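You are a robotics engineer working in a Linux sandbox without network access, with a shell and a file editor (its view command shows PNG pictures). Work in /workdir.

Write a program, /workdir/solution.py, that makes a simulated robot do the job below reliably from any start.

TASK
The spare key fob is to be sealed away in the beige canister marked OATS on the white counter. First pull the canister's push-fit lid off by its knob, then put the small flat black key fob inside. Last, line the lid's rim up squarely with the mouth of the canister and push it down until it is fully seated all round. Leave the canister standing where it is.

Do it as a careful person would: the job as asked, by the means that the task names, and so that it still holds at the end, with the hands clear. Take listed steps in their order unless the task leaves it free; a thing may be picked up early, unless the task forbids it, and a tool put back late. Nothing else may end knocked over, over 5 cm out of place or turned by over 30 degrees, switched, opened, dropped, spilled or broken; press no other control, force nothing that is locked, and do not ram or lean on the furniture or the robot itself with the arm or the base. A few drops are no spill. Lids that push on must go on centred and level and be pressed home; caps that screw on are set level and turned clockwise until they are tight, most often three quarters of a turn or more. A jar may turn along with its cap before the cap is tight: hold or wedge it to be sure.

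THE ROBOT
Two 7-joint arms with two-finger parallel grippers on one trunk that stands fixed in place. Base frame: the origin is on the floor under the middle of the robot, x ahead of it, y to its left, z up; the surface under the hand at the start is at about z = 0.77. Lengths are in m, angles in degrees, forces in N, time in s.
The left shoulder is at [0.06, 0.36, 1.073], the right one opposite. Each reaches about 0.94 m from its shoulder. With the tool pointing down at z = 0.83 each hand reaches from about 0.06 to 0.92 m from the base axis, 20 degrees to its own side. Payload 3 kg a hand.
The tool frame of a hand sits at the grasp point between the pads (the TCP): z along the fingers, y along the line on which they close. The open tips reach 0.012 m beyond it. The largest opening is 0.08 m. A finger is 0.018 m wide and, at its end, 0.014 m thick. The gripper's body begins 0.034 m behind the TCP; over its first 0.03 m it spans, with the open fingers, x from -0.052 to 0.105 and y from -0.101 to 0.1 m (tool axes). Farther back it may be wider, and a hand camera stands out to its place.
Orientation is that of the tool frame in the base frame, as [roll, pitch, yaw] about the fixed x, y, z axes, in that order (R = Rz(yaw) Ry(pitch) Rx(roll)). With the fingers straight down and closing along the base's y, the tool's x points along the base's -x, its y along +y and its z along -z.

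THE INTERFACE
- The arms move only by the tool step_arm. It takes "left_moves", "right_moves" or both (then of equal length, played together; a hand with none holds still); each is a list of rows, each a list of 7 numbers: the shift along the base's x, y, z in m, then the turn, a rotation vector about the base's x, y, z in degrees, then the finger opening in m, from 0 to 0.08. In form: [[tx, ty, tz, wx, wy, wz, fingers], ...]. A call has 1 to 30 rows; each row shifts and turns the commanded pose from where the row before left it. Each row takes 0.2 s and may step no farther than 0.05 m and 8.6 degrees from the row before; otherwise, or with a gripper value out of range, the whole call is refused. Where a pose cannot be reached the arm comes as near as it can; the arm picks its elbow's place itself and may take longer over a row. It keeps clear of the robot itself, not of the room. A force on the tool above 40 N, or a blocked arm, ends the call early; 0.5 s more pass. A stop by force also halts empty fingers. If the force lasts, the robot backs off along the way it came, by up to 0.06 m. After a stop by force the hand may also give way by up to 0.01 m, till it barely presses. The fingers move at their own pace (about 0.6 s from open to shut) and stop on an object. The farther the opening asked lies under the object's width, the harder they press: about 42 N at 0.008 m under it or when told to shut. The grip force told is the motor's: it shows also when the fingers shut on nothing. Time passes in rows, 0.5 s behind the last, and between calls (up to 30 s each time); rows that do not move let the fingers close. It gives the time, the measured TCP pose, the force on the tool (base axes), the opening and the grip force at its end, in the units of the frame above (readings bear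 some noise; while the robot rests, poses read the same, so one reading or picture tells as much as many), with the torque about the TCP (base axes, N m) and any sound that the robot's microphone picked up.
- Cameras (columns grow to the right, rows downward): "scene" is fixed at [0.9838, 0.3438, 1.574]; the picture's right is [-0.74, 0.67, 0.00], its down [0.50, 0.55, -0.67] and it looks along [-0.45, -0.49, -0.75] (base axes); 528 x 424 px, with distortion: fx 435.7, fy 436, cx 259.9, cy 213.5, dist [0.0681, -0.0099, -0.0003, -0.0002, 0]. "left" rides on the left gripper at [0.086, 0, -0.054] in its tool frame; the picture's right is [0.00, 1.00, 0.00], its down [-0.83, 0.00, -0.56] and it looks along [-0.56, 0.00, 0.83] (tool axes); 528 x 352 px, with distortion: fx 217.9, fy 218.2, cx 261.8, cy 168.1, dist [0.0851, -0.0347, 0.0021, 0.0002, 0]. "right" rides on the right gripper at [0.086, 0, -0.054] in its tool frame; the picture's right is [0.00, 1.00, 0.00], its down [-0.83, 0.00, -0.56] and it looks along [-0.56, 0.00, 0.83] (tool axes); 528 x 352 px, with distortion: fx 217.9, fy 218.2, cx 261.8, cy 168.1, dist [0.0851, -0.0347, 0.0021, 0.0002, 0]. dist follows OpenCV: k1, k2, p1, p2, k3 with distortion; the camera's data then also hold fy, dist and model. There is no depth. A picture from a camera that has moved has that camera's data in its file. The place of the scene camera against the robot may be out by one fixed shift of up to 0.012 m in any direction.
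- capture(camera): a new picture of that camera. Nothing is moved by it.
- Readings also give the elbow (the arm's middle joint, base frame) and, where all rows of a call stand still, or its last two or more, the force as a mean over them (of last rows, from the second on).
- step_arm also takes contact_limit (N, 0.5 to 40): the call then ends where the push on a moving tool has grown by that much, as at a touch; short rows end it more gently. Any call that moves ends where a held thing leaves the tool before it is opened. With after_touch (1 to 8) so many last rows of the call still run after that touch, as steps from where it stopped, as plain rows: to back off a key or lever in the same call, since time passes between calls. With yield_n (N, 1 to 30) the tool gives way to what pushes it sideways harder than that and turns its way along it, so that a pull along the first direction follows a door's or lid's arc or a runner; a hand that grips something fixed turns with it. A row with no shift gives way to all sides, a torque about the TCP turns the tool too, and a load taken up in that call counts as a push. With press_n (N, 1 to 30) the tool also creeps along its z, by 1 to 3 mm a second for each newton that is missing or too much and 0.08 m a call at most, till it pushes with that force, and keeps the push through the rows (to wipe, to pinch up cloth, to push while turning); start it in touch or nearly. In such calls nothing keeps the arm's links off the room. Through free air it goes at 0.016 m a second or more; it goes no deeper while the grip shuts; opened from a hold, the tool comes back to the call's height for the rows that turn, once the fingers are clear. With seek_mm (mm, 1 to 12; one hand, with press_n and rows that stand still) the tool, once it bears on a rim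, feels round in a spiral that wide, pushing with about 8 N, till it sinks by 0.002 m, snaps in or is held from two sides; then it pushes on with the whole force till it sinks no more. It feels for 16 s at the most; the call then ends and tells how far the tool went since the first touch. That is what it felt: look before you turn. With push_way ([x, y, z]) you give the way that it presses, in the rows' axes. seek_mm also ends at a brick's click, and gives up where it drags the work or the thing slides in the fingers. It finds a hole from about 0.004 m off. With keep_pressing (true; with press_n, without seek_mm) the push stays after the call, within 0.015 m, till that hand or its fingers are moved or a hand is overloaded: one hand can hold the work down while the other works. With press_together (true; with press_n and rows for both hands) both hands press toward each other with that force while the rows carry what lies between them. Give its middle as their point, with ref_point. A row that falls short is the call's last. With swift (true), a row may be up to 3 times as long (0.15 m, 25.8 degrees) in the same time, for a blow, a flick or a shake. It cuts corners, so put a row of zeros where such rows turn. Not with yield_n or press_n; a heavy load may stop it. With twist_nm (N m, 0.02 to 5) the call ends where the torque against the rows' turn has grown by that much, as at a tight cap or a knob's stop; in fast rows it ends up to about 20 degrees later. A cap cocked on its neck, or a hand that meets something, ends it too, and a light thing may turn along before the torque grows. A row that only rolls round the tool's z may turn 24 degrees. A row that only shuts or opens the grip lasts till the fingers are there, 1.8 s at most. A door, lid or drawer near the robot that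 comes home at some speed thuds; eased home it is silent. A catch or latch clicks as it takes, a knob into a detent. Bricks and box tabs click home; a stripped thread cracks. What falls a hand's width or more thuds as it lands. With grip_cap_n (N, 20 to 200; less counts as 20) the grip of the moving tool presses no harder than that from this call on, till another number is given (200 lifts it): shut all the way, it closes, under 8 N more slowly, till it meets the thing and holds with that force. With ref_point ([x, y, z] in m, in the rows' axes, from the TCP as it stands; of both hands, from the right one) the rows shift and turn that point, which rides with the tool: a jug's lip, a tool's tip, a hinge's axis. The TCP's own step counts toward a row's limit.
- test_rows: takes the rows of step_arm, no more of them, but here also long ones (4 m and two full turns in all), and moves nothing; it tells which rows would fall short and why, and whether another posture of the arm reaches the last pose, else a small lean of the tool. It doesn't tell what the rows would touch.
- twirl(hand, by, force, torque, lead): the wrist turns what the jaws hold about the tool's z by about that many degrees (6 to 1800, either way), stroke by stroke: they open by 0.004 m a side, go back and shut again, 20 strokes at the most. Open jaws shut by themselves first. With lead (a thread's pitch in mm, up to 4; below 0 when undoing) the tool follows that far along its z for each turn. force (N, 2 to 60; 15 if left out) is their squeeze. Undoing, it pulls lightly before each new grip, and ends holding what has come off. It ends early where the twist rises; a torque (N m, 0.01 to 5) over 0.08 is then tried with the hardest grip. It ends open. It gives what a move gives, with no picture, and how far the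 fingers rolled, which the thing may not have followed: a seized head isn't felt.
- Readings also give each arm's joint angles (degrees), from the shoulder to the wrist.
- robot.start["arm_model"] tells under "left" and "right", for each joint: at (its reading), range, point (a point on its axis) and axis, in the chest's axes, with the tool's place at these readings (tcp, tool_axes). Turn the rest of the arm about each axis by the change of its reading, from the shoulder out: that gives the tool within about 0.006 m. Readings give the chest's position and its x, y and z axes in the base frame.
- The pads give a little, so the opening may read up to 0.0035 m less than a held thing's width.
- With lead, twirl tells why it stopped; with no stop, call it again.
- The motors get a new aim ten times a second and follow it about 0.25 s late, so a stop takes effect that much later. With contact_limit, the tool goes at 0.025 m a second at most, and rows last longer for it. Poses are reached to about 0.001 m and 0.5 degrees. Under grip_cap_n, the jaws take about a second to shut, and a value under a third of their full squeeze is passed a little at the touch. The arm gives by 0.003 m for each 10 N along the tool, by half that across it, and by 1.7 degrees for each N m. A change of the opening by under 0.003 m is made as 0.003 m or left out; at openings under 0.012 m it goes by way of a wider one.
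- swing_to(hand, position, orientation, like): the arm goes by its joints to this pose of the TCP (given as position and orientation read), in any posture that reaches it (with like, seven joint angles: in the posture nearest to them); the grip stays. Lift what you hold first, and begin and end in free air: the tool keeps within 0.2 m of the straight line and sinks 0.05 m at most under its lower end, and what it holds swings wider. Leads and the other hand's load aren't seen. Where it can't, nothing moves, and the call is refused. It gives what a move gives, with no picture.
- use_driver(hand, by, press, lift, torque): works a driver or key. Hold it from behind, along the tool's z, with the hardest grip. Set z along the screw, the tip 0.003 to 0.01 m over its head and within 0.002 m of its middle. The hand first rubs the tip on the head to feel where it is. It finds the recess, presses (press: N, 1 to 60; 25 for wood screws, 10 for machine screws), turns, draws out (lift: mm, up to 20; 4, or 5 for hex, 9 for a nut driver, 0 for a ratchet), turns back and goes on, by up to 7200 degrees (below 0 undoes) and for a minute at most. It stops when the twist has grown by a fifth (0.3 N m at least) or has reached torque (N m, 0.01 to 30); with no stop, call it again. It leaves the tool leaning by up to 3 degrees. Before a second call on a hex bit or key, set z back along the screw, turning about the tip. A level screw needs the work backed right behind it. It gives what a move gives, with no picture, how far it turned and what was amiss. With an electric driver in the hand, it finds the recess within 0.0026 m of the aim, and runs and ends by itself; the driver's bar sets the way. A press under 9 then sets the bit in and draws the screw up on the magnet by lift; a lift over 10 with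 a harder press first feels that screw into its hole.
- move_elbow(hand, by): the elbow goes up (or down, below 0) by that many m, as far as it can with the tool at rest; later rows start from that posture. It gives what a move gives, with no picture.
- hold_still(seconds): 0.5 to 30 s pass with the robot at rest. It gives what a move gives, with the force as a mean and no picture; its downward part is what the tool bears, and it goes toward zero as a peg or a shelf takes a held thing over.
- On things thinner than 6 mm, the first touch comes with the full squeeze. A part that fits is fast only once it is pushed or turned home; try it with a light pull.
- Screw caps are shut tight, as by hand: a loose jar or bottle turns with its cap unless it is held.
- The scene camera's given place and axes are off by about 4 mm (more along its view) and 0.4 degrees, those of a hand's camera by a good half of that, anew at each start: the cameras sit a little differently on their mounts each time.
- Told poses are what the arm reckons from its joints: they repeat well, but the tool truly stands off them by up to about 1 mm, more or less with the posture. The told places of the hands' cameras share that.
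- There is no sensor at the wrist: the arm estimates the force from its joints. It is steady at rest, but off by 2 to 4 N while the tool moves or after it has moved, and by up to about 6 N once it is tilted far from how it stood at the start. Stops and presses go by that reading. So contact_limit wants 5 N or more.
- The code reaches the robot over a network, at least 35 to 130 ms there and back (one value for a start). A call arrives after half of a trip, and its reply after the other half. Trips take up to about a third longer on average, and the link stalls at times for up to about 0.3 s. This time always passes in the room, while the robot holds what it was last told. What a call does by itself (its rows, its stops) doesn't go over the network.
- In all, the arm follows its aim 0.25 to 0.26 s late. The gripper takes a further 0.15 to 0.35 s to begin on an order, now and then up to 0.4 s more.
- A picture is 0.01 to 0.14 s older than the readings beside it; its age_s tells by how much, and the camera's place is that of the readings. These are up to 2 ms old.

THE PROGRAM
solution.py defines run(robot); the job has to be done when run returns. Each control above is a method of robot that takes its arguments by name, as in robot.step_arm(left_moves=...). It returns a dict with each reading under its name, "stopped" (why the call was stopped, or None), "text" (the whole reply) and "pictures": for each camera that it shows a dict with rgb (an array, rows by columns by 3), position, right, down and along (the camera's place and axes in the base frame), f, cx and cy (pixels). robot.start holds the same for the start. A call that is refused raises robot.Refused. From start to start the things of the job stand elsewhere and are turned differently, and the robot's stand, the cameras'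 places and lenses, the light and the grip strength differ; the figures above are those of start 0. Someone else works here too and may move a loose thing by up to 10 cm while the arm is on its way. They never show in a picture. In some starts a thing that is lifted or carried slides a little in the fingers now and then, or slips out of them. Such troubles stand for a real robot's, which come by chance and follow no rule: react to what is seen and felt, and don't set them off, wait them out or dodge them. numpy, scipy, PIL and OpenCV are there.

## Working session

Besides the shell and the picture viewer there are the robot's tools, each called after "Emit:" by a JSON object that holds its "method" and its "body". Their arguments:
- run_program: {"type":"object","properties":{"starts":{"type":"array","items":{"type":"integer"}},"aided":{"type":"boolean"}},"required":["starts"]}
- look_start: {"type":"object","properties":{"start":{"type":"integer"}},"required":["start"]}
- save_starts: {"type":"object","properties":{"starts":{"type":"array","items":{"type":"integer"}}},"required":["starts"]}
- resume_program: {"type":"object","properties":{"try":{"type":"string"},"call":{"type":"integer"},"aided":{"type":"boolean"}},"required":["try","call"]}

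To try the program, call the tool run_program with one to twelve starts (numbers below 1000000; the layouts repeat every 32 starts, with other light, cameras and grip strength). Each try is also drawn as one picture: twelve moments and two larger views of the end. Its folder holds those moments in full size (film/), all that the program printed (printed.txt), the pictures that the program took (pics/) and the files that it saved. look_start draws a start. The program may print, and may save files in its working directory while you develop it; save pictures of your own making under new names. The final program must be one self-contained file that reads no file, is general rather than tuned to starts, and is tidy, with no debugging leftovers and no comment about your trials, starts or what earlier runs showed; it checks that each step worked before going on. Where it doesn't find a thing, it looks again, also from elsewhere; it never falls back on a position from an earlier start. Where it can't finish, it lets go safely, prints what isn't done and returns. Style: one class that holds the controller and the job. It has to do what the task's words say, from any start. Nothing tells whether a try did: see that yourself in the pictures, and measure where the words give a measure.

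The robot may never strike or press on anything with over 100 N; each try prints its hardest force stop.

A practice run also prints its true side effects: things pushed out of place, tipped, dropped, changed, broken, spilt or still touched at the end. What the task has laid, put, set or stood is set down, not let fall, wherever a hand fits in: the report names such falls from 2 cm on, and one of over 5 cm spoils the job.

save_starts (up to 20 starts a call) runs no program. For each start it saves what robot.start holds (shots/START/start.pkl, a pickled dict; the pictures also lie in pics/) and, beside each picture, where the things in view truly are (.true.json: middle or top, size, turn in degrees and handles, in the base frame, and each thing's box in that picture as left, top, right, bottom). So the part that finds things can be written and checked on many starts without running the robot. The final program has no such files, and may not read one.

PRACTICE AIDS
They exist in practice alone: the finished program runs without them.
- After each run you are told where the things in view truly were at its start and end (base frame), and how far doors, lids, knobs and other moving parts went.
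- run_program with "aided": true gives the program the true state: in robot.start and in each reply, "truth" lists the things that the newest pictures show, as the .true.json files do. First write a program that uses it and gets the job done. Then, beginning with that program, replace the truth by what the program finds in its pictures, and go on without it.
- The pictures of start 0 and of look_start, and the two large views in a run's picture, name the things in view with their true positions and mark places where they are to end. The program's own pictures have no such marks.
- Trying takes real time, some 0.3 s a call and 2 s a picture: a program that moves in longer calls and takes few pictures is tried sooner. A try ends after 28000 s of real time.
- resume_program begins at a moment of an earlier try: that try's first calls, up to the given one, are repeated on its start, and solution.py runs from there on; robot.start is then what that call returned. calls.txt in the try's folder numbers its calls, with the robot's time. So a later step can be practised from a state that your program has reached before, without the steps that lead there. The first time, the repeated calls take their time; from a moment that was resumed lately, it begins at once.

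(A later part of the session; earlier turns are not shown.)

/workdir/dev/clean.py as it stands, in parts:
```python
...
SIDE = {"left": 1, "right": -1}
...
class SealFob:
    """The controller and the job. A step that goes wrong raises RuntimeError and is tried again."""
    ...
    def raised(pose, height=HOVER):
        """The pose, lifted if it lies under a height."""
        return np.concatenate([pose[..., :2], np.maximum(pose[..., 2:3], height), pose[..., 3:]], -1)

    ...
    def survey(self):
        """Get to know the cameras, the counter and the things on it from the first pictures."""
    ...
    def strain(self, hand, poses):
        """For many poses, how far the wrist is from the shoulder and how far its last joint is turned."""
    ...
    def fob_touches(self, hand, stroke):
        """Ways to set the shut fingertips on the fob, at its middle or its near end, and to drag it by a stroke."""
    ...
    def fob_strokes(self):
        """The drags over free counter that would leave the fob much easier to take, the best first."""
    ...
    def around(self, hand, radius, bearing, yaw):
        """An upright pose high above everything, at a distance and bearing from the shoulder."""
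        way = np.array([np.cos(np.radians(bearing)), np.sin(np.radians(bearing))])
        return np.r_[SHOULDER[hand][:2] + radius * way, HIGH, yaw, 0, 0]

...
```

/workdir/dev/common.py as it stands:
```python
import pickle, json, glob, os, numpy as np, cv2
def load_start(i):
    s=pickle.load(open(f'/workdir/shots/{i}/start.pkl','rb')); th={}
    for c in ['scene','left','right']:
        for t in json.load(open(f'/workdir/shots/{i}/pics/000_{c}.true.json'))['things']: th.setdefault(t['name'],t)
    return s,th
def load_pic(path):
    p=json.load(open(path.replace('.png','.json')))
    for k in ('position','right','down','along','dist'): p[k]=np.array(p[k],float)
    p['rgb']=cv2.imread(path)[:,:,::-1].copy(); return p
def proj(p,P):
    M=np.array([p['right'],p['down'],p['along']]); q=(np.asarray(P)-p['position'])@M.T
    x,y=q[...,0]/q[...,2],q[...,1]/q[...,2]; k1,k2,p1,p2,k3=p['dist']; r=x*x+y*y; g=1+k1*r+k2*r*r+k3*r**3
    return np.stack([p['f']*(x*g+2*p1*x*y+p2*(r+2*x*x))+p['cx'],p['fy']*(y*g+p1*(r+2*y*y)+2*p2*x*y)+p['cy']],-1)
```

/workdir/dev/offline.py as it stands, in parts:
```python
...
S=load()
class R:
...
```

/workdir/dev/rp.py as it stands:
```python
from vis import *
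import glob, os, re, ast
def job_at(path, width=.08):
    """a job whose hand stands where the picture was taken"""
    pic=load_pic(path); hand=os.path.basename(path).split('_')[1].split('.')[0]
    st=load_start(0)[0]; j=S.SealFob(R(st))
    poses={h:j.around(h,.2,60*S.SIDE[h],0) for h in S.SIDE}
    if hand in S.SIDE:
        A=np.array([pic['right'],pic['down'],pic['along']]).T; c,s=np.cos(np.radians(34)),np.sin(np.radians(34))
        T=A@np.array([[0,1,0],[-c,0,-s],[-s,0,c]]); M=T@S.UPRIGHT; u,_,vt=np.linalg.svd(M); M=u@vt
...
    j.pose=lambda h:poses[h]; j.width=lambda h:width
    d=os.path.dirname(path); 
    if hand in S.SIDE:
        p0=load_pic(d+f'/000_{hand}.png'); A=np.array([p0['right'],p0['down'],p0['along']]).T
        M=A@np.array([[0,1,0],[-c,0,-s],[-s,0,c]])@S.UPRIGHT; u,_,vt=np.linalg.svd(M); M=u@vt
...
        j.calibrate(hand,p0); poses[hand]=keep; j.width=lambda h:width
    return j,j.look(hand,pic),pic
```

```bash
cd /workdir/dev; cat trace.py; cat verify.py; cat seat.py; ls ../runs/022_start219 ../runs/022_start219/pics | head -80; cat debug_tail.py; cat mk.sh
```

```text
from rp import *
import sys
d=sys.argv[1]
for p in sorted(glob.glob(d+'/pics/*.png'))[:int(sys.argv[2])]:
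    j,view,pic=job_at(p); j.things['canister']=np.r_[.759,-.133,S.RIM,0,0,0]
    g=j.agree([j.detect(view,'fob')]); h=view.camera
    print(os.path.basename(p)[:-4], 'hand',j.pose(h).round(3)[:3],j.pose(h).round()[3:] ,end=' ') if h in S.SIDE else print(os.path.basename(p)[:-4],end=' ')
    print('fob',g.pose[[0,1,3]].round(3),round(g.score)) if g else print('-')
import sys,glob,json,os,cv2,numpy as np
sys.path.insert(0,'/workdir/dev')
from vis import *
def crop(path,pt,half,size=200):
    pic=load_pic(path); A=np.array([pic['right'],pic['down'],pic['along']]); q=A@(np.array(pt)-pic['position'])
    if q[2]<.05: return None
    u,v=q[0]/q[2]*pic['f']+pic['cx'],q[1]/q[2]*pic['f']+pic['cy']; h=half/q[2]*pic['f']
    M=np.array([[2*h/size,0,u-h],[0,2*h/size,v-h]])
    return cv2.warpAffine(np.ascontiguousarray(pic['rgb'][...,::-1]),M,(size,size),flags=cv2.INTER_CUBIC|cv2.WARP_INVERSE_MAP)
truth={}
tiles=[]
for d in sorted(glob.glob('/workdir/runs/%s_*'%sys.argv[1])):
    n=int(d.split('start')[1]); can=np.array(load_start(n%32)[1]['canister']['centre'])
    pics=sorted(p for p in glob.glob(d+'/pics/*.png') if 'scene' not in p and '/000_' not in p)
    # the picture that follows the release: the last one close over the canister before the lid is fetched
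    near=[(p,np.hypot(*(np.array(json.load(open(p[:-3]+'json'))['position'])[:2]-can[:2]))) for p in pics]
    dark=[]
    for p,r in near:
        c=crop(p,[*can[:2],.905],.075)
        if c is not None and r<.17: dark.append((p,c))
    k=[i for i,(p,c) in enumerate(dark)]
    sel=[]
    for p,c in dark:
        f=crop(p,[*can[:2],.782],.035,60); g=f.mean(2); mouth=c[70:130,70:130].astype(float).mean((0,1))
        sel.append((p,c,(np.percentile(g,85)-np.percentile(g,15))*(abs(mouth[2]-mouth[0])<22)*(mouth.mean()<130)))
    best=max(sel[len(sel)//2-1:-2],key=lambda s:s[2])
    a=np.clip(best[1]*1.5,0,255).astype(np.uint8); b=crop(pics[-1],[*can[:2],.905],.075)
    t=np.hstack([a,b]); cv2.putText(t,'%d %s'%(n,os.path.basename(best[0])[:3]),(3,14),0,.5,(0,0,255),1); tiles.append(t)
while len(tiles)%3: tiles.append(tiles[0]*0)
cv2.imwrite('/workdir/t.png',np.vstack([np.hstack(tiles[i:i+3]) for i in range(0,len(tiles),3)]))
from rp import *
import sys
for d in sorted(glob.glob('/workdir/runs/%s_*'%sys.argv[1])):
    n=int(d.split('start')[1]); can=np.array(load_start(n%32)[1]['canister']['centre'])
    j,view,pic=job_at(sorted(glob.glob(d+'/pics/*.png'))[-1])
    p,sc=j.measure(view,'lid','loose',np.r_[can[:2],S.KNOB_SEATED+.004,0,0,0])
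    print(n,'dz %+.1f mm tilt %.1f (%.0f)'%(1000*(p[2]-S.KNOB_SEATED),np.hypot(*p[4:]),sc),end=' | ')
../runs/022_start219:
calls.txt
film
film.png
pics
printed.txt
solution.py

../runs/022_start219/pics:
000_left.json
000_left.png
000_right.json
000_right.png
000_scene.json
000_scene.png
006_right.json
006_right.png
008_right.json
008_right.png
010_right.json
010_right.png
018_right.json
018_right.png
029_right.json
029_right.png
036_left.json
036_left.png
040_left.json
040_left.png
042_left.json
042_left.png
053_right.json
053_right.png
054_right.json
054_right.png
056_left.json
056_left.png
060_right.json
060_right.png
061_right.json
061_right.png
062_left.json
062_left.png
063_scene.json
063_scene.png
067_left.json
067_left.png
071_right.json
071_right.png
072_right.json
072_right.png
076_right.json
076_right.png
077_right.json
077_right.png
092_right.json
092_right.png
093_right.json
093_right.png
094_left.json
094_left.png
098_right.json
098_right.png
099_right.json
099_right.png
113_right.json
113_right.png
114_right.json
114_right.png
115_left.json
115_left.png
118_right.json
118_right.png
119_right.json
119_right.png
123_right.json
123_right.png
124_right.json
124_right.png
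125_left.json


# ======================================================================= development logging
import time as _time, traceback as _tb
_LOG = []
def _log(*a):
    with open("log.txt", "a") as f: f.write(" ".join(str(x) for x in a) + "\n")
def _p(p): return "[%.4f %.4f %.4f|%.1f %.1f %.1f]" % tuple(p)
class _Robot:
    def __init__(s, r): s._r = r; s.n = 0; s.job = None; s.truth = {}; s.start = r.start; s.Refused = r.Refused; s.upd(r.start)
    def upd(s, rep):
        t = rep.get("truth")
        for x in t if isinstance(t, list) else []: s.truth[x["name"]] = x
    def __getattr__(s, name):
        f = getattr(s._r, name)
        def call(**k):
            s.n += 1; rep = f(**k); s.upd(rep)
            if name == "test_rows":
                if "every" not in rep["text"]: _log(s.n, "  test", rep["text"][:220])
            elif name == "capture": _log(s.n, "  capture", k["camera"])
            else:
                h = "left" if "left_moves" in k else "right"; old = s.job.state; s.job.state = rep
                tr = " ".join("%s(%.3f %.3f %.3f t%s)" % (n[0], *s.truth[n]["centre"], s.truth[n]["tilt"]) for n in ("canister", "lid", "key fob") if n in s.truth)
                _log(s.n, "  %.0fs" % rep["time_s"], h[0], len(k.get(h + "_moves", [])), "c" if "contact_limit" in k else "", _p(s.job.pose(h)), "F", rep[h + "_wrist_force"], "w", rep[h + "_width"], "q7", rep[h + "_joint angles"][6],
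                     "STOP " + rep["stopped"][:110] if rep["stopped"] else "", [l for l in rep["text"].splitlines() if l.startswith("heard")] or "", tr)
                s.job.state = old
            return rep
        return call
class _Job(SealFob):
    def note(s, name, g):
        t = s.robot.truth.get({"fob": "key fob"}.get(name, name)); e = ""
        if t: e = "err mm %s" % np.round((g.pose[:3] - t["centre"] - np.array([0, 0, {"lid": .017, "canister": .068, "fob": 0}[name]])) * 1000, 1)
        _log("    see", name, g.form, g.camera, _p(g.pose), "%.0f/%.0f" % (g.score, g.support), e); super().note(name, g)
    def choose(s, options, purpose):
        costs = {h: round(float(o[1].min()), 2) for h, o in options.items()}
        _log("  CHOOSE", purpose, costs)
        h, p = super().choose(options, purpose); _log("    ->", h, _p(p), np.round(np.ravel(s.strain(h, p[None])), 3)); return h, p
    def see_held_lid(s, hand):
        v = super().see_held_lid(hand); _log("    held lid", _p(s.things["lid"]), "grip", _p(s.held.grip)); return v
    def fob_shows_inside(s, view):
        r = super().fob_shows_inside(view); can = s.things["canister"]
        mouth = s.covered(view, s.to_base(s.models["open"][0][0], can), -2) & ~view.hidden
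        floor = s.from_above(view, np.where(mouth, view.tone[..., 0], np.nan), FOB_LYING + 0.006)
        floor = floor[(s.apart(GRID, can) < 0.04) & np.isfinite(floor)]
        _log("    inside", r, len(floor), np.percentile(floor, [5, 25, 50, 90]).round(2) if len(floor) else "", (floor < np.percentile(floor, 90) - 0.9).sum() if len(floor) else ""); return r
    def fob_strokes(s):
        r = super().fob_strokes(); _log('  strokes', [x[:2].round(2).tolist() for x in r[:4]]); return r
    def back_off(s):
        if _tb.format_exc().startswith("Trace"): _log("TROUBLE", _tb.format_exc().strip().splitlines()[-1], [f.name for f in _tb.extract_tb(__import__("sys").exc_info()[2])])
        super().back_off()
def run(robot):
    if 'left' not in robot.start.get('pictures', {}):
        robot.start['pictures'] = {c: robot.capture(camera=c)['pictures'][c] for c in ('left', 'right', 'scene')}
    r = _Robot(robot); j = _Job(r); r.job = j; t = _time.process_time()
    j.run(); _log("mount", {h: np.round(m * 1000, 1).tolist() for h, m in j.mount.items()}); print("calls", r.n, "sim", j.state["time_s"], "cpu %.0f" % (_time.process_time() - t))
#!/bin/sh
cd /workdir/dev
if [ "$1" = clean ]; then cp clean.py ../solution.py; else cat clean.py debug_tail.py > ../solution.py; fi
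python -m py_compile ../solution.py && wc -l clean.py
```

```bash
cd /workdir/dev; python trace.py /workdir/runs/022_start219 19; python verify.py 022; python seat.py 022
```

```text
000_left hand [0.63 0.17 1.19] [-0.  0. -0.] fob [ 0.91  0.13 28.04] 64
000_right hand [ 0.47 -0.26  1.18] [-0.  0.  0.] fob [ 0.91  0.13 26.85] 34
000_scene fob [  0.9    0.14 207.22] 76
006_right hand [ 0.76 -0.14  0.99] [-2.  0.  0.] fob [ 0.91  0.14 27.27] 115
008_right hand [ 0.76 -0.13  0.96] [-2.  0. -0.] fob [ 0.91  0.14 27.17] 122
010_right hand [ 0.76 -0.13  0.94] [-2.  0. -0.] fob [ 0.91  0.14 27.03] 131
018_right hand [ 0.76 -0.13  0.99] [-2.  0. -0.] fob [ 0.9   0.13 27.17] 115
029_right hand [ 0.6  -0.14  0.99] [13.  1.  0.] -
036_left hand [0.89 0.13 0.99] [-162.  -33.   -0.] fob [ 0.91  0.14 27.72] 133
040_left hand [0.89 0.13 0.81] [-163.  -33.   -0.] fob [ 0.9   0.14 27.53] 332
042_left hand [0.89 0.13 0.79] [-163.  -33.   -0.] -
053_right hand [ 0.48 -0.36  1.2 ] [25. -0. -0.] fob [  0.72   0.18 120.27] 31
054_right hand [ 0.48 -0.36  1.2 ] [25. -0. -0.] fob [  0.72   0.18 120.17] 22
056_left hand [0.48 0.36 1.2 ] [-25.   0.   0.] fob [ 0.9  -0.02 85.15] 52
060_right hand [ 0.71 -0.11  1.  ] [158.  -8.   0.] -
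061_right hand [ 0.71 -0.11  1.  ] [158.  -8.   0.] -
062_left hand [0.48 0.36 1.2 ] [-25.   0.   0.] fob [ 0.9  -0.02 88.9 ] 51
063_scene -
067_left hand [0.66 0.2  1.2 ] [-15.   0.  -0.] fob [ 0.9  -0.02 88.78] 65
212 dz +1.0 mm tilt 0.4 (478) | 213 dz +1.3 mm tilt 0.1 (430) | 214 dz +0.6 mm tilt 0.2 (389) | 215 dz +0.9 mm tilt 0.1 (480) | 216 dz +1.8 mm tilt 0.6 (453) | 217 dz +0.5 mm tilt 0.3 (487) | 218 dz +0.1 mm tilt 0.2 (511) | 219 dz -8.5 mm tilt 11.6 (0) | 220 dz -0.4 mm tilt 0.2 (410) | 221 dz +0.6 mm tilt 0.2 (409) | 222 dz +0.9 mm tilt 0.2 (485) | 223 dz +0.5 mm tilt 0.3 (487) | 
```

View /workdir/t.png

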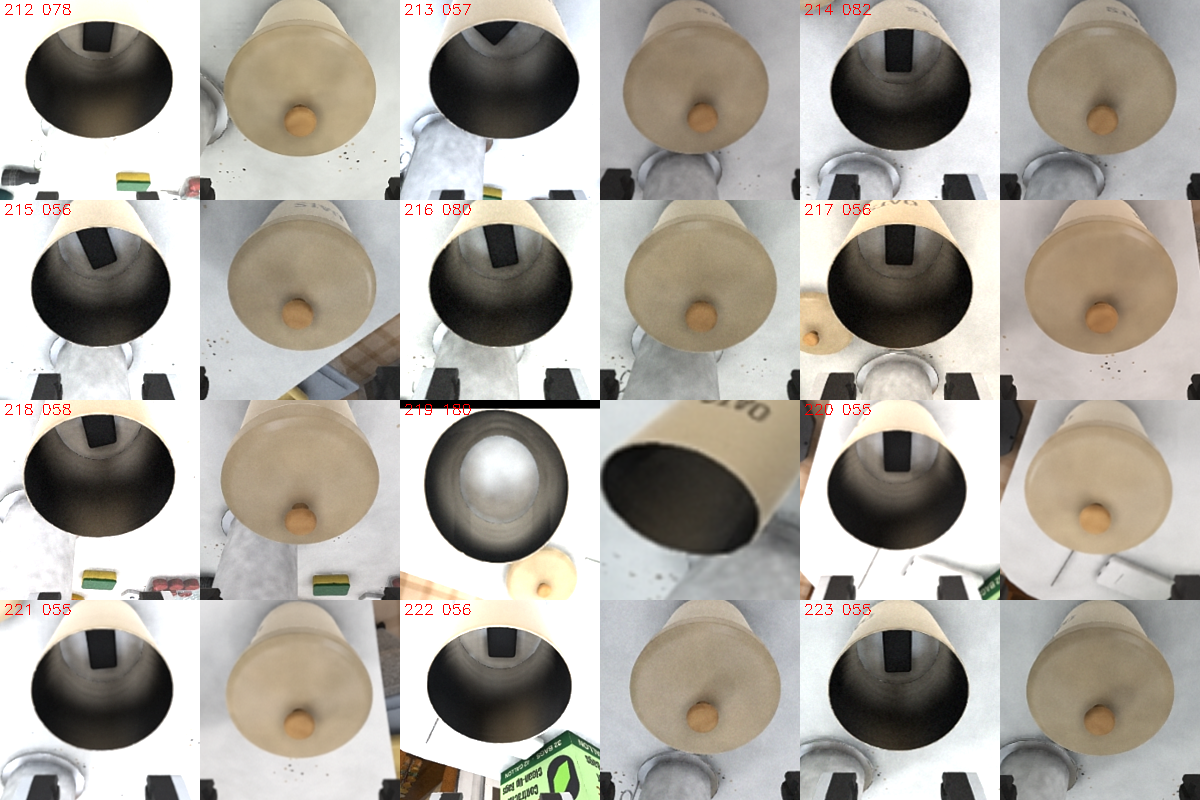

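```bash
cd /workdir/dev; ./mk.sh; cat lg.sh; cat rp.py; cat ed.py
```

```text
1062 clean.py
#!/bin/sh
# lg.sh run from to : compact log
cut -c1-260 /workdir/runs/$1/log.txt | sed -e 's/stopped in row \([0-9]*\) ([a-z]* hand): the force on the tool changed.*/touch/' -e 's/ \+/ /g' | sed -n "${2:-1},${3:-400}p"
from vis import *
import glob, os, re, ast
def job_at(path, width=.08):
    """a job whose hand stands where the picture was taken"""
    pic=load_pic(path); hand=os.path.basename(path).split('_')[1].split('.')[0]
    st=load_start(0)[0]; j=S.SealFob(R(st))
    poses={h:j.around(h,.2,60*S.SIDE[h],0) for h in S.SIDE}
    if hand in S.SIDE:
        A=np.array([pic['right'],pic['down'],pic['along']]).T; c,s=np.cos(np.radians(34)),np.sin(np.radians(34))
        T=A@np.array([[0,1,0],[-c,0,-s],[-s,0,c]]); M=T@S.UPRIGHT; u,_,vt=np.linalg.svd(M); M=u@vt
        poses[hand]=np.r_[np.array(pic['position'])-M@np.array([-0.086,0,0.054]),j.angles(M,0)]
    j.pose=lambda h:poses[h]; j.width=lambda h:width
    d=os.path.dirname(path); 
    if hand in S.SIDE:
        p0=load_pic(d+f'/000_{hand}.png'); A=np.array([p0['right'],p0['down'],p0['along']]).T
        M=A@np.array([[0,1,0],[-c,0,-s],[-s,0,c]])@S.UPRIGHT; u,_,vt=np.linalg.svd(M); M=u@vt
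        keep=poses[hand]; poses[hand]=np.r_[np.array(p0['position'])-M@np.array([-0.086,0,0.054]),j.angles(M,0)]; j.width=lambda h:.08
        j.calibrate(hand,p0); poses[hand]=keep; j.width=lambda h:width
    return j,j.look(hand,pic),pic
import sys
P='/workdir/dev/clean.py'
class Ed:
    def __enter__(s): s.s=open(P).read(); return s
    def __exit__(s,t,*a):
        if t is None: open(P,'w').write(s.s)
    def rep(s,a,b):
        assert s.s.count(a)==1,(s.s.count(a),a); s.s=s.s.replace(a,b)
    def method(s,name,new):
        a=s.s.index('    def %s('%name)
        import re
        m=re.compile(r'\n(    def |    @|    # ---|\ndef )').search(s.s,a+10); b=m.start()+1
        s.s=s.s[:a]+(new.strip('\n')+'\n\n' if new.strip() else '')+s.s[b:]
```

Emit:
{"method": "run_program", "body": {"starts": [219], "aided": true}}

```text
start 219: the program ran to its end; ended at 172 s after 108 calls; force stops 0; side effects: none; picture: runs/023_start219/film.png
truly, at the start (base frame, m): canister middle [0.759, -0.133, 0.837], turned -130.0 degrees; key fob middle [0.905, 0.135, 0.776], turned 28.0 degrees; plant stake middle [0.545, -0.29, 0.772], turned -132.0 degrees; lid middle [0.759, -0.133, 0.913], turned -130.0 degrees
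truly, at the end (base frame, m): canister middle [0.761, -0.133, 0.837], turned -130.0 degrees; key fob middle [0.751, -0.133, 0.78], turned -178.0 degrees; plant stake middle [0.545, -0.29, 0.772], turned -132.0 degrees
truly, parts that move: litter bin lid turns from 0 (shut) to 80 (open) degrees: -0 at the start, -0 to -0 on the way, -0 at the end; litter bin clasp turns from 0 (shut) to 80 (open) degrees: -0 at the start, -0 to -0 on the way, -0 at the end
Trouble: the lid slipped from the fingers.
Done: the fob is in the canister and the lid is pressed home.
calls 108 sim 172.2 cpu 14
```

Emit:
{"method": "resume_program", "body": {"try": "022_start219", "call": 42, "aided": true}}

```text
start 219: the program ran to its end; ended at 291 s after 134 calls; force stops 0; side effects: none; picture: runs/024_start219/film.png
truly, at the start (base frame, m): canister middle [0.759, -0.133, 0.837], turned -130.0 degrees; key fob middle [0.905, 0.135, 0.776], turned 28.0 degrees; plant stake middle [0.545, -0.29, 0.772], turned -132.0 degrees; lid middle [0.759, -0.133, 0.913], turned -130.0 degrees
truly, at the end (base frame, m): canister middle [0.76, -0.133, 0.837], turned -130.0 degrees; key fob middle [0.759, -0.131, 0.78], turned 109.0 degrees; plant stake middle [0.545, -0.29, 0.772], turned -132.0 degrees
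truly, parts that move: litter bin lid turns from 0 (shut) to 80 (open) degrees: -0 at the start, -0 to -0 on the way, -0 at the end; litter bin clasp turns from 0 (shut) to 80 (open) degrees: -0 at the start, -0 to -0 on the way, -0 at the end
Trouble: the lid slipped from the fingers.
Done: the fob is in the canister and the lid is pressed home.
calls 131 sim 290.9 cpu 23
```

```bash
cd /workdir/dev; ./lg.sh 024_start219 1 120 | cut -c1-230
```

```text
 see lid lying right [0.6031 -0.1410 0.8089|-0.0 -0.2 0.2] 126/315 
1 capture right
2 capture left
 see canister open left [0.7571 -0.1347 0.9049|0.0 0.0 -0.0] 225/225 err mm [-1.9 -1.7 -0.1]
3 capture right
4 capture left
5 capture scene
6 82s l 7 [0.6590 0.2006 1.2021|-15.2 -0.4 0.3] F [-1.5, -1.1, 1.4] w 0.0801 q7 -5.4 c(0.759 -0.133 0.837 t0) k(0.898 -0.021 0.776 t180)
7 84s l 1 [0.6600 0.1992 1.1994|-14.7 -0.0 -0.0] F [-2.1, -1.5, -0.3] w 0.0801 q7 -5.0 c(0.759 -0.133 0.837 t0) k(0.898 -0.021 0.776 t180)
8 capture left
 see fob flat left [0.8955 -0.0230 0.7760|89.5 -0.0 -0.0] 65/97 err mm [-2.5 -2. -0. ]
 strokes [[-0.12, 0.05], [-0.09, 0.09], [-0.05, 0.12], [-0.07, 0.03]]
 CHOOSE reach the fob {'left': 10.44, 'right': inf}
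 -> left [0.8899 0.0126 0.7981|-213.5 -50.0 -10.0] [ 0.716 -176.2 ]
10 94s l 30 [0.4836 0.1832 1.1997|-213.6 -0.2 -0.1] F [-0.8, -0.4, -1.5] w 0.0 q7 -163.9 c(0.759 -0.133 0.837 t0) k(0.898 -0.021 0.776 t180)
11 99s l 11 [0.8898 0.0141 0.9888|-213.6 -49.7 -10.2] F [1.1, -1.0, -1.2] w 0.0 q7 -175.3 c(0.759 -0.133 0.837 t0) l(0.603 -0.140 0.792 t0) k(0.898 -0.021 0.776 t180)
12 capture left
 see fob flat left [0.9002 -0.0179 0.7760|89.7 -0.0 -0.0] 94/94 err mm [2.2 3.1 0. ]
13 105s l 30 c [0.8932 0.0172 0.8424|-213.5 -50.3 -10.0] F [-1.1, -0.5, -1.7] w 0.0 q7 -172.8 c(0.759 -0.133 0.837 t0) l(0.603 -0.140 0.792 t0) k(0.898 -0.021 0.776 t180)
14 107s l 6 c [0.8931 0.0180 0.8138|-213.5 -50.3 -10.0] F [-0.1, 0.0, -1.7] w 0.0 q7 -173.4 c(0.759 -0.133 0.837 t0) l(0.603 -0.140 0.792 t0) k(0.898 -0.021 0.776 t180)
15 capture left
 see fob flat left [0.8995 -0.0192 0.7758|89.9 -0.0 0.0] 255/255 err mm [ 1.5 1.8 -0.2]
16 109s l 4 c [0.8939 0.0166 0.7980|-212.9 -50.3 -10.0] F [-0.1, -0.1, -2.2] w 0.0 q7 -174.2 c(0.759 -0.133 0.837 t0) l(0.603 -0.140 0.792 t0) k(0.899 -0.021 0.776 t180)
17 capture left
 see fob flat left [0.8996 -0.0192 0.7755|89.8 -0.0 0.0] 285/285 err mm [ 0.6 1.8 -0.5]
18 110s l 3 c [0.8948 0.0156 0.7976|-212.7 -49.6 -9.6] F [0.2, -0.9, -1.8] w 0.0 q7 -176.6 STOP touch
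19 111s l 1 [0.8948 0.0156 0.7976|-212.6 -49.8 -9.6] F [0.4, 0.0, 0.9] w 0.0 q7 -176.9 c(0.759 -0.133 0.837 t0) l(0.603 -0.140 0.792 t0) k(0.899 -0.022 0.776 t180)
20 112s l 1 [0.8948 0.0156 0.7975|-212.6 -49.9 -9.5] F [-0.3, -0.9, 1.6] w 0.0 q7 -177.2 c(0.759 -0.133 0.837 t0) l(0.603 -0.140 0.792 t0) k(0.899 -0.022 0.776 t180)
21 112s l 1 [0.8947 0.0156 0.7975|-212.5 -50.0 -9.4] F [0.8, -0.5, 3.2] w 0.0 q7 -177.6 c(0.759 -0.133 0.837 t0) l(0.603 -0.140 0.792 t0) k(0.899 -0.022 0.776 t180)
22 113s l 1 [0.8944 0.0159 0.7974|-212.6 -50.1 -9.5] F [-0.1, 0.6, 5.9] w 0.0 q7 -180.2 c(0.759 -0.133 0.837 t0) l(0.603 -0.140 0.792 t0) k(0.899 -0.022 0.776 t180)
23 119s l 26 [0.7757 0.0641 0.7975|-212.5 -50.2 -9.4] F [1.7, -1.2, 8.4] w 0.0 q7 -175.2 c(0.759 -0.133 0.837 t0) l(0.603 -0.140 0.792 t0) k(0.780 0.026 0.776 t180)
24 124s l 20 [0.7744 0.0656 0.9837|-212.7 -49.6 -9.6] F [0.3, -1.0, -2.5] w 0.0 q7 -171.7 c(0.759 -0.133 0.837 t0) l(0.603 -0.140 0.792 t0) k(0.779 0.027 0.776 t180)
25 124s l 1 [0.7757 0.0633 0.9897|-212.4 -50.0 -9.3] F [-0.1, -1.1, -2.8] w 0.0 q7 -171.5 c(0.759 -0.133 0.837 t0) l(0.603 -0.140 0.792 t0) k(0.779 0.027 0.776 t180)
26 capture left
27 capture right
 see fob flat left [0.7806 0.0295 0.7760|89.5 -0.0 0.0] 87/144 err mm [1.6 2.5 0. ]
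 strokes [[-0.07, -0.03], [-0.04, 0.0], [-0.04, -0.02]]
 CHOOSE reach the fob {'left': 2.96, 'right': 3.48}
 -> left [0.7760 0.0433 0.7940|-53.9 0.0 0.0] [ 0.699 -30. ]
29 141s l 30 [0.4809 0.1746 1.1996|-53.7 -0.4 -0.1] F [-1.8, -1.0, -0.6] w 0.0 q7 -37.9 c(0.759 -0.133 0.837 t0) l(0.603 -0.140 0.792 t0) k(0.779 0.027 0.776 t180)
30 143s l 9 [0.7764 0.0441 0.9895|-54.0 -0.4 -0.2] F [-0.4, -0.7, -0.3] w 0.0 q7 -23.6 c(0.759 -0.133 0.837 t0) l(0.603 -0.140 0.792 t0) k(0.779 0.027 0.776 t180)
31 capture left
 see fob flat left [0.7769 0.0274 0.7760|89.7 0.0 0.0] 147/147 err mm [-2.1 0.4 -0. ]
32 150s l 30 c [0.7740 0.0417 0.8405|-53.5 0.1 -0.2] F [0.5, -0.9, -0.3] w 0.0 q7 -20.6 c(0.759 -0.133 0.837 t0) l(0.603 -0.140 0.792 t0) k(0.779 0.027 0.776 t180)
33 152s l 6 c [0.7726 0.0403 0.8103|-53.5 0.1 -0.2] F [-1.4, -1.4, 0.0] w 0.0 q7 -20.5 c(0.759 -0.133 0.837 t0) l(0.603 -0.140 0.792 t0) k(0.779 0.027 0.776 t180)
34 capture left
 see fob flat left [0.7778 0.0272 0.7756|89.7 0.0 0.0] 188/188 err mm [-1.2 0.2 -0.4]
35 153s l 4 c [0.7729 0.0410 0.7943|-53.5 0.2 0.3] F [-1.1, -0.3, 2.1] w 0.0 q7 -20.3 c(0.759 -0.133 0.837 t0) l(0.603 -0.140 0.792 t0) k(0.778 0.027 0.776 t180)
36 capture left
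 see fob flat left [0.7771 0.0264 0.7754|89.7 0.0 0.0] 183/183 err mm [-0.9 -0.6 -0.6]
37 155s l 3 c [0.7732 0.0415 0.7942|-53.4 0.1 0.1] F [-1.0, -0.9, 0.5] w 0.0 q7 -20.5 STOP touch
38 155s l 1 [0.7734 0.0411 0.7942|-53.4 0.2 0.1] F [-1.6, -1.1, 3.2] w 0.0 q7 -20.5 c(0.759 -0.133 0.837 t0) l(0.603 -0.140 0.792 t0) k(0.779 0.026 0.776 t180)
39 156s l 1 [0.7737 0.0409 0.7940|-53.4 0.2 0.1] F [-2.0, -0.5, 4.9] w 0.0 q7 -20.5 c(0.759 -0.133 0.837 t0) l(0.603 -0.140 0.792 t0) k(0.780 0.026 0.776 t180)
40 157s l 1 [0.7738 0.0410 0.7940|-53.4 0.3 0.1] F [-2.8, -1.2, 8.0] w 0.0 q7 -20.5 c(0.759 -0.133 0.837 t0) l(0.603 -0.140 0.792 t0) k(0.780 0.026 0.776 t180)
41 158s l 1 [0.7740 0.0410 0.7940|-53.4 0.3 0.1] F [-3.0, -1.0, 9.1] w 0.0 q7 -20.5 c(0.759 -0.133 0.837 t0) l(0.603 -0.140 0.792 t0) k(0.780 0.026 0.776 t180)
42 162s l 17 [0.7021 0.0099 0.7941|-53.4 0.4 0.2] F [1.3, 0.2, 9.7] w 0.0 q7 -12.1 c(0.759 -0.133 0.837 t0) l(0.603 -0.140 0.792 t0) k(0.708 -0.005 0.776 t180)
43 166s l 20 [0.6999 0.0111 0.9839|-53.4 0.1 0.1] F [-2.1, -1.0, -0.6] w 0.0 q7 -15.4 c(0.759 -0.133 0.837 t0) l(0.603 -0.140 0.792 t0) k(0.706 -0.004 0.776 t180)
44 167s l 1 [0.7025 0.0090 0.9895|-53.4 0.1 0.1] F [-1.7, -0.5, -0.1] w 0.0 q7 -15.5 c(0.759 -0.133 0.837 t0) l(0.603 -0.140 0.792 t0) k(0.706 -0.004 0.776 t180)
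45 capture left
 see fob flat left [0.7036 -0.0037 0.7760|89.9 0.0 0.0] 149/149 err mm [-2.4 0.3 -0. ]
 strokes []
 CHOOSE reach the fob {'left': 12.44, 'right': 10.78}
46 174s l 12 [0.4793 0.3604 1.2004|-25.4 0.2 -0.2] F [-0.4, -1.9, 0.3] w 0.0 q7 -31.8 c(0.759 -0.133 0.837 t0) l(0.603 -0.140 0.792 t0) k(0.706 -0.004 0.776 t180)
 -> right [0.7036 -0.0037 0.7845|-80.1 3.0 0.0] [ 0.656 112.006]
48 180s r 23 [0.7032 -0.0041 0.9900|-80.3 3.1 -0.0] F [1.3, -1.1, -0.5] w 0.0801 q7 119.0 c(0.759 -0.133 0.837 t0) l(0.603 -0.140 0.792 t0) k(0.706 -0.004 0.776 t180)
49 capture right
 see fob flat right [0.7051 -0.0048 0.7760|89.9 0.0 -0.0] 161/161 err mm [-0.9 -0.8 -0. ]
50 187s r 30 c [0.7062 -0.0034 0.8405|-80.2 3.1 0.1] F [1.3, -0.4, 0.7] w 0.0801 q7 119.1 c(0.759 -0.133 0.837 t0) l(0.603 -0.140 0.792 t0) k(0.706 -0.004 0.776 t180)
51 189s r 6 c [0.7072 -0.0038 0.8103|-80.2 3.1 0.1] F [0.7, -1.3, -0.5] w 0.0801 q7 117.4 c(0.759 -0.133 0.837 t0) l(0.603 -0.140 0.792 t0) k(0.706 -0.004 0.776 t180)
52 capture right
 see fob flat right [0.7054 -0.0054 0.7744|89.9 0.0 0.0] 297/297 err mm [-0.6 -1.4 -1.6]
53 191s r 6 c [0.7053 -0.0056 0.7849|-80.2 3.1 0.1] F [1.4, 1.2, 0.3] w 0.0801 q7 114.1 c(0.759 -0.133 0.837 t0) l(0.603 -0.140 0.792 t0) k(0.706 -0.004 0.776 t180)
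54 capture right
 see fob flat right [0.7053 -0.0064 0.7746|89.8 0.0 0.0] 336/336 err mm [-0.7 -2.4 -1.4]
55 192s r 3 c [0.7052 -0.0057 0.7829|-80.1 3.0 0.0] F [1.1, 1.5, -1.3] w 0.0801 q7 113.9 STOP touch
56 194s r 2 c [0.7052 -0.0057 0.7829|-80.1 3.0 0.0] F [0.8, 1.1, -1.7] w 0.0801 q7 113.9 STOP touch
57 195s r 1 [0.7050 -0.0056 0.7830|-80.1 3.0 -0.1] F [1.1, -0.3, -2.1] w 0.0343 q7 113.9 c(0.759 -0.133 0.837 t0) l(0.603 -0.140 0.792 t0) k(0.705 -0.004 0.776 t180)
58 197s r 6 [0.7058 -0.0067 0.7987|-80.1 3.0 -0.1] F [0.7, 2.4, -1.8] w 0.0343 q7 113.7 c(0.759 -0.133 0.837 t0) l(0.603 -0.140 0.792 t0) k(0.705 -0.005 0.792 t180)
59 199s r 10 [0.7056 -0.0063 0.9903|-80.1 3.0 0.0] F [0.7, -1.0, -0.6] w 0.0343 q7 111.9 c(0.759 -0.133 0.837 t0) l(0.603 -0.140 0.792 t0) k(0.706 -0.005 0.984 t180)
 CHOOSE reach the canister {'right': 7.51}
 -> right [0.7570 -0.1345 0.8788|-72.1 0.0 0.0] [ 0.645 90.016]
61 201s r 7 [0.7572 -0.1337 0.9898|-72.6 -0.0 0.0] F [1.7, 1.0, 0.5] w 0.0343 q7 91.8 c(0.759 -0.133 0.837 t0) l(0.603 -0.140 0.792 t0) k(0.757 -0.132 0.983 t177)
62 capture right
 see canister open right [0.7594 -0.1333 0.9045|-0.0 0.0 -0.1] 254/254 err mm [ 0.4 -0.3 -0.5]
63 204s r 10 c [0.7591 -0.1339 0.9400|-72.1 0.1 0.0] F [-0.5, 0.5, -0.1] w 0.0343 q7 91.4 c(0.759 -0.133 0.837 t0) l(0.603 -0.140 0.792 t0) k(0.758 -0.132 0.933 t177)
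64 capture right
 see canister open right [0.7592 -0.1338 0.9047|0.0 0.1 0.1] 498/498 err mm [ 0.2 -0.8 -0.3]
65 207s r 13 c [0.7595 -0.1338 0.8788|-72.1 0.1 0.0] F [0.8, -2.0, -0.5] w 0.0343 q7 92.4 c(0.759 -0.133 0.837 t0) l(0.603 -0.140 0.792 t0) k(0.759 -0.132 0.872 t177)
66 capture right
 see canister open right [0.7593 -0.1340 0.9049|0.0 0.1 0.0] 507/507 err mm [ 0.3 -1. -0.1]
67 209s r 1 [0.7595 -0.1339 0.8789|-71.6 0.1 0.0] F [1.6, -2.0, 1.1] w 0.0403 q7 92.0 ['heard: thud'] c(0.759 -0.133 0.837 t0) l(0.603 -0.140 0.792 t0) k(0.758 -0.131 0.780 t180)
68 210s r 6 [0.7592 -0.1341 0.9895|-71.6 0.1 0.0] F [1.8, 0.4, 1.0] w 0.0403 q7 91.3 c(0.759 -0.133 0.837 t0) l(0.603 -0.140 0.792 t0) k(0.758 -0.131 0.780 t180)
69 capture right
 see canister open right [0.7594 -0.1333 0.9040|0.0 -0.0 0.1] 415/415 err mm [ 0.4 -0.3 -1. ]
 inside True 250 [-2.08 -1.92 -1.07 -0.56] 101
 CHOOSE reach the lid {'left': 5.62, 'right': 4.24}
 -> right [0.6031 -0.1410 0.8119|12.0 0.0 0.0] [ 0.501 10. ]
71 217s r 26 [0.6031 -0.1404 0.9904|11.8 -0.4 0.1] F [-0.6, 0.7, 0.2] w 0.0504 q7 10.0 c(0.759 -0.133 0.837 t0) l(0.603 -0.140 0.792 t0) k(0.758 -0.131 0.780 t180)
72 capture right
 see lid lying right [0.6044 -0.1391 0.8084|0.0 0.1 -0.3] 292/292 err mm [ 1.4 0.9 -0.6]
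73 224s r 30 c [0.6029 -0.1408 0.8436|12.2 0.2 0.3] F [0.6, -1.1, 0.1] w 0.0504 q7 9.5 c(0.759 -0.133 0.837 t0) l(0.603 -0.140 0.792 t0) k(0.758 -0.131 0.780 t180)
74 capture right
 see lid lying right [0.6039 -0.1396 0.8081|0.0 0.1 0.0] 592/592 err mm [ 0.9 0.4 -0.9]
75 226s r 7 c [0.6034 -0.1401 0.8113|11.9 -0.2 -0.3] F [0.6, 1.6, 0.5] w 0.0504 q7 10.6 c(0.759 -0.133 0.837 t0) l(0.603 -0.140 0.792 t0) k(0.758 -0.131 0.780 t180)
76 capture right
 see lid lying right [0.6038 -0.1395 0.8086|-0.0 0.1 0.1] 542/542 err mm [ 0.8 0.5 -0.4]
77 227s r 1 [0.6042 -0.1394 0.8107|11.9 -0.2 -0.3] F [0.3, 0.3, 0.8] w 0.0192 q7 10.6 c(0.759 -0.133 0.837 t0) l(0.603 -0.140 0.792 t0) k(0.758 -0.131 0.780 t180)
78 229s r 6 [0.6031 -0.1398 0.8266|11.9 -0.1 0.2] F [2.4, -0.6, -1.7] w 0.0 q7 10.0 STOP stopped in row 6 (right hand): the held thing left the tool; the commanded pose is now the measured one c(0.759 -0.133 0.837 t0) l(0.603 -0.1
TROUBLE RuntimeError: the lid slipped from the fingers ['run', 'close_canister', 'seat_lid', 'take_lid', 'take', 'go', 'move', 'read']
79 230s r 0 [0.6031 -0.1397 0.8265|11.9 -0.1 0.2] F [2.7, -1.3, -0.8] w 0.0 q7 10.0 c(0.759 -0.133 0.837 t0) l(0.603 -0.140 0.792 t0) k(0.758 -0.131 0.780 t180)
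80 233s r 12 [0.4803 -0.3606 1.2003|25.1 -0.1 0.2] F [-0.1, 0.8, -0.5] w 0.0 q7 -21.2 c(0.759 -0.133 0.837 t0) l(0.603 -0.140 0.792 t0) k(0.758 -0.131 0.780 t180)
81 capture right
 see lid lying right [0.6024 -0.1419 0.8089|-0.0 -0.0 0.2] 122/122 err mm [-0.6 -1.9 -0.1]
82 capture right
 see canister open right [0.7595 -0.1340 0.9050|0.0 0.0 0.0] 168/168 err mm [ 0.5 -1. -0. ]
 CHOOSE reach the lid {'left': 5.58, 'right': 3.86}
 -> right [0.6024 -0.1419 0.8119|21.9 0.0 0.0] [ 0.5 -0. ]
84 237s r 9 [0.6023 -0.1411 0.9897|21.9 -0.3 -0.3] F [0.7, -0.4, 0.6] w 0.0504 q7 0.6 c(0.759 -0.133 0.837 t0) l(0.603 -0.140 0.792 t0) k(0.758 -0.131 0.780 t180)
85 capture right
 see lid lying right [0.6040 -0.1385 0.8087|0.0 -0.2 -0.4] 244/244 err mm [ 1. 1.5 -0.3]
```

```bash
cd /workdir/dev; python trace.py /workdir/runs/022_start219 60 | tail -42
```

```text
067_left hand [0.66 0.2  1.2 ] [-15.   0.  -0.] fob [ 0.9  -0.02 88.78] 65
071_right hand [ 0.48 -0.36  1.2 ] [25.  0. -0.] -
072_right hand [ 0.48 -0.36  1.2 ] [25.  0. -0.] -
076_right hand [ 0.71 -0.11  1.  ] [148.  -8.  -0.] fob [ 0.9  -0.02 89.43] 111
077_right hand [ 0.71 -0.11  1.  ] [148.  -8.  -0.] fob [ 0.9  -0.02 89.84] 145
092_right hand [ 0.48 -0.36  1.2 ] [25.  0.  0.] -
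093_right hand [ 0.48 -0.36  1.2 ] [25.  0. -0.] -
094_left hand [0.48 0.36 1.2 ] [-25.   0.  -0.] fob [ 0.9  -0.02 89.29] 51
098_right hand [ 0.71 -0.1   1.  ] [148.  -8.  -0.] fob [ 0.9  -0.02 89.7 ] 130
099_right hand [ 0.71 -0.1   1.  ] [148.  -8.  -0.] fob [ 0.9  -0.02 89.73] 127
113_right hand [ 0.48 -0.36  1.2 ] [25.  0.  0.] -
114_right hand [ 0.48 -0.36  1.2 ] [25.  0.  0.] -
115_left hand [0.48 0.36 1.2 ] [-25.   0.   0.] fob [ 0.9  -0.02 86.23] 52
118_right hand [ 0.71 -0.11  1.  ] [148.  -8.  -0.] fob [ 0.9  -0.02 89.31] 134
119_right hand [ 0.71 -0.11  1.  ] [148.  -8.  -0.] fob [ 0.9  -0.02 89.73] 131
123_right hand [ 0.48 -0.36  1.2 ] [25.  0. -0.] -
124_right hand [ 0.48 -0.36  1.2 ] [25.  0. -0.] -
125_left hand [0.48 0.36 1.2 ] [-25.   0.   0.] fob [ 0.9  -0.02 85.11] 52
131_right hand [ 0.71 -0.12  1.  ] [158.  -8.   0.] -
132_right hand [ 0.71 -0.12  1.  ] [158.  -8.   0.] fob [ 0.91 -0.01 -0.15] 38
133_left hand [0.48 0.36 1.2 ] [-25.   0.   0.] fob [ 0.9  -0.02 85.53] 52
134_scene -
137_left hand [0.66 0.2  1.2 ] [-15.   0.  -0.] fob [ 0.9  -0.02 88.95] 65
142_right hand [ 0.48 -0.36  1.2 ] [25.  0. -0.] -
143_right hand [ 0.48 -0.36  1.2 ] [25.  0. -0.] -
144_left hand [0.48 0.36 1.2 ] [-25.   1.   0.] fob [ 0.9  -0.02 84.58] 52
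147_right hand [ 0.71 -0.12  1.  ] [158.  -8.   0.] fob [ 0.91 -0.01 -0.18] 35
148_right hand [ 0.71 -0.12  1.  ] [158.  -8.   0.] fob [ 0.91 -0.01 -0.08] 36
149_left hand [0.48 0.36 1.2 ] [-25.   1.   0.] fob [ 0.9  -0.02 88.26] 51
150_scene -
153_left hand [0.66 0.2  1.2 ] [-15.  -0.  -0.] fob [ 0.9  -0.02 88.7 ] 65
158_right hand [ 0.48 -0.36  1.2 ] [25.  0. -0.] -
159_right hand [ 0.48 -0.36  1.2 ] [25.  0. -0.] -
160_left hand [0.48 0.36 1.2 ] [-25.   0.   0.] fob [ 0.9  -0.02 88.61] 51
163_right hand [ 0.71 -0.11  1.  ] [158.  -8.   0.] -
164_right hand [ 0.71 -0.11  1.  ] [158.  -8.   0.] -
165_left hand [0.48 0.36 1.2 ] [-25.   0.   0.] fob [ 0.9  -0.02 85.88] 52
166_scene -
169_left hand [0.66 0.2  1.2 ] [-15.   0.  -0.] fob [ 0.9  -0.02 88.99] 65
174_right hand [ 0.48 -0.36  1.2 ] [25.  0.  0.] -
175_right hand [ 0.48 -0.36  1.2 ] [25.  0.  0.] -
176_left hand [0.48 0.36 1.2 ] [-25.   0.   0.] fob [ 0.9  -0.02 85.37] 52
```

```bash
cd /workdir/dev; cat t_mc.py; cat vis.py; cat offline.py | head -60
```

```text
from offline import *
rng=np.random.default_rng(int(sys.argv[1])); res=[]
for i in range(int(sys.argv[1]),32,2):
    s,th=load_start(i); j=S.SealFob(R(s)); j.survey()
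    def best(o):
        h=min(o,key=lambda h:o[h][1].min()); p=o[h][0][o[h][1].argmin()]; return h,p,o[h][1].min()
    def at(h,p): j.pose=lambda hh,h=h,p=p: p if hh==h else j.around(hh,.42,0,-25*S.SIDE[hh])
    h,p,c=best({h:j.knob_grasps(h) for h in S.SIDE}); at(h,j.raised(p))
    j.things['lid'][3]=p[3]; j.held=S.SimpleNamespace(grip=j.compose(j.inverse(p),j.things['lid']))
    h,p,c=best({h:j.lid_rests(h)}); j.things['lid']=np.r_[p[:2],S.KNOB_LYING,0,0,0]; j.held=None; at(h,j.raised(p))
    f0=np.r_[th['key fob']['centre'],th['key fob']['yaw'],0,0]; out=[]
    free=j.mean_around((j.heights==0).astype(np.float32)*~j.gangway,0,.02)
    while len(out)<8:
        a=rng.uniform(0,6.283); f=f0+np.r_[rng.uniform(.04,.1)*np.array([np.cos(a),np.sin(a)]),0,0,0,0]; c=((f[:2]-S.CORNER)/S.CELL).astype(int)
        if j.apart(f,j.things['canister'])<.09 or j.apart(f,j.things['lid'])<.09 or not free[c[0],c[1]]>.8: continue
        j.things['fob']=f; h,p,c=best({h:j.fob_grasps(h) for h in S.SIDE})
        out.append('%4.1f'%c if np.isfinite(c) else ' inf(can %.2f sh %.2f)'%(j.apart(f,j.things['canister']),j.apart(f,S.SHOULDER['left'])))
    print(i,*out,flush=True)
from offline import *
def overlay(j,v,rgb,name,pose,hidden=None,sc=3,size=300):
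    im=cv2.resize(rgb[:,:,::-1],None,fx=sc,fy=sc,interpolation=cv2.INTER_CUBIC)
    h=v.hidden if hidden is None else v.hidden|hidden
    ends,dark=j.outline(v,name,np.array(pose,float),h)
    if len(ends):
        for u in j.project(v,j.to_base(ends.mean(1),pose)): cv2.circle(im,tuple(np.rint((u+.5)*sc-.5).astype(int)),1,(255,0,0),-1)
    c=(j.project(v,pose[:3]-[0,0,.02*(name!='fob')])+.5)*sc
    return cv2.getRectSubPix(im,(size,size),(float(np.clip(c[0],0,im.shape[1])),float(np.clip(c[1],0,im.shape[0]))))
def grid(ims,cols):
    while len(ims)%cols: ims.append(ims[0]*0)
    cv2.imwrite('/workdir/dev/t.png',np.vstack([np.hstack(ims[i:i+cols]) for i in range(0,len(ims),cols)]))
if __name__=='__main__':
  ims=[]
  for i in (0,2,6,15):
    s,th=load_start(i); j=J(R(s))
    for h in S.SIDE: j.calibrate(h,s['pictures'][h])
    for cam in ('scene','left','right'):
        v=j.look(cam,s['pictures'][cam]); c=np.r_[th['lid']['centre'][:2],.93,0,0,0]
        top=j.from_above(v,np.where(v.hidden,np.nan,v.tone[...,1]),.93); con=np.nan_to_num(j.mean_around(top,0,.008)-j.mean_around(top,.018,.035))
        near=j.apart(S.GRID,c)<.025; k=np.argmax(con*near); c2=np.r_[S.GRID.reshape(-1,2)[k],c[2:]]
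        p,sh,m=j.fit(v,lambda at:j.outline(v,'lid',at,v.hidden),c2,[.02,.02,.001,60,.3,.3],(9,6,4,2.5,2.5,2.5))
        print(i,cam,'con %.2f rank %d'%(con.ravel()[k],((con>con.ravel()[k])&(con==cv2.dilate(con,np.ones((15,15))))).sum()),(c2-c)[:2]*1000,(p-c)[:3]*1000,round(sh,2),round(m),j.measure(v,'lid',c2)[1])
        ims.append(overlay(j,v,s['pictures'][cam]['rgb'],'lid',p,size=260))
  grid(ims,6)
from common import *
import importlib.util, sys, time
def load(path='/workdir/dev/clean.py'):
    sp=importlib.util.spec_from_file_location('sol',path); m=importlib.util.module_from_spec(sp); sp.loader.exec_module(m); return m
S=load()
class R:
    Refused=Exception
    def __init__(s,st): s.start=st
    def test_rows(s,**k): return {'text':'every row is in reach'}
class J(S.SealFob):
    def pose(s,h):
        M=S.Rotation.from_euler('xyz',s.state[h+'_orientation'],degrees=True).as_matrix()@S.UPRIGHT
        return np.r_[s.state[h+'_position'],s.angles(M,0)]
    def width(s,h): return s.state[h+'_width']
np.set_printoptions(precision=2,suppress=True,linewidth=170)
```

```bash
cd /workdir/dev; md5sum clean.py final_v1.py ../solution.py; cat > t219.py <<'EOF'
from offline import *
s,th=load_start(27); j=S.SealFob(R(s)); j.survey()
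j.things['lid']=np.r_[.603,-.14,S.KNOB_LYING,0,0,0]; j.things['canister']=np.r_[.759,-.133,S.RIM,0,0,0]
j.pose=lambda h:j.around(h,.42,0,-25*S.SIDE[h])
for dx in (-.004,-.002,0,.002,.004,.008):
  for dy in (-.004,0,.004):
    j.things['fob']=np.r_[.898+dx,-.021+dy,S.FOB_LYING,89,0,0]
    st=j.fob_strokes(); out='none'
    for k,stroke in enumerate(st[:8]):
        o={h:j.fob_touches(h,stroke) for h in S.SIDE}; h=min(o,key=lambda h:o[h][1].min())
        if np.isfinite(o[h][1].min()):
            p=o[h][0][o[h][1].argmin()]; out='%d %s %s %s cost %.1f n %d span %.4f/%.4f'%(k,stroke[:2],h,p,o[h][1].min(),np.isfinite(o[h][1]).sum(),j.strain(h,p[None])[0][0],j.strain(h,j.raised(p)[None])[0][0]); break
    print(dx,dy,len(st),out,flush=True)
EOF
python t219.py
```

```text
4cab4f60b1afbe3e74a6ec35d7beb6bd  clean.py
4cab4f60b1afbe3e74a6ec35d7beb6bd  final_v1.py
090c96a22067a62923be98f15381d3f1  ../solution.py
-0.004 -0.004 15 0 [-0.12  0.05] left [   0.89    0.01    0.8  -213.65  -50.    -10.  ] cost 7.7 n 3 span 0.7157/0.6839
-0.004 0 15 0 [-0.12  0.05] left [   0.88    0.      0.8  -203.41  -50.      0.  ] cost 7.5 n 2 span 0.7138/0.6822
-0.004 0.004 15 0 [-0.12  0.05] left [   0.88    0.01    0.8  -203.18  -50.      0.  ] cost 7.2 n 3 span 0.7123/0.6807
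-0.002 -0.004 15 0 [-0.12  0.05] left [   0.89   -0.      0.8  -203.6   -50.      0.  ] cost 8.1 n 3 span 0.7171/0.6857
-0.002 0 15 0 [-0.12  0.05] left [   0.89    0.01    0.8  -213.36  -50.    -10.  ] cost 7.8 n 4 span 0.7159/0.6841
-0.002 0.004 15 0 [-0.12  0.05] left [   0.89    0.01    0.8  -203.13  -50.      0.  ] cost 7.6 n 3 span 0.7141/0.6825
0 -0.004 14 none
0 0 15 0 [-0.12  0.05] left [   0.89    0.      0.8  -203.31  -50.      0.  ] cost 8.1 n 2 span 0.7173/0.6859
0 0.004 15 0 [-0.12  0.05] left [   0.89    0.02    0.8  -213.08  -50.    -10.  ] cost 7.8 n 5 span 0.7162/0.6844
0.002 -0.004 13 none
0.002 0 14 none
0.002 0.004 15 0 [-0.12  0.05] left [   0.89    0.02    0.8  -213.03  -50.    -10.  ] cost 8.1 n 2 span 0.7178/0.6862
0.004 -0.004 12 none
0.004 0 13 none
0.004 0.004 14 none
0.008 -0.004 10 none
0.008 0 10 none
0.008 0.004 11 none
```

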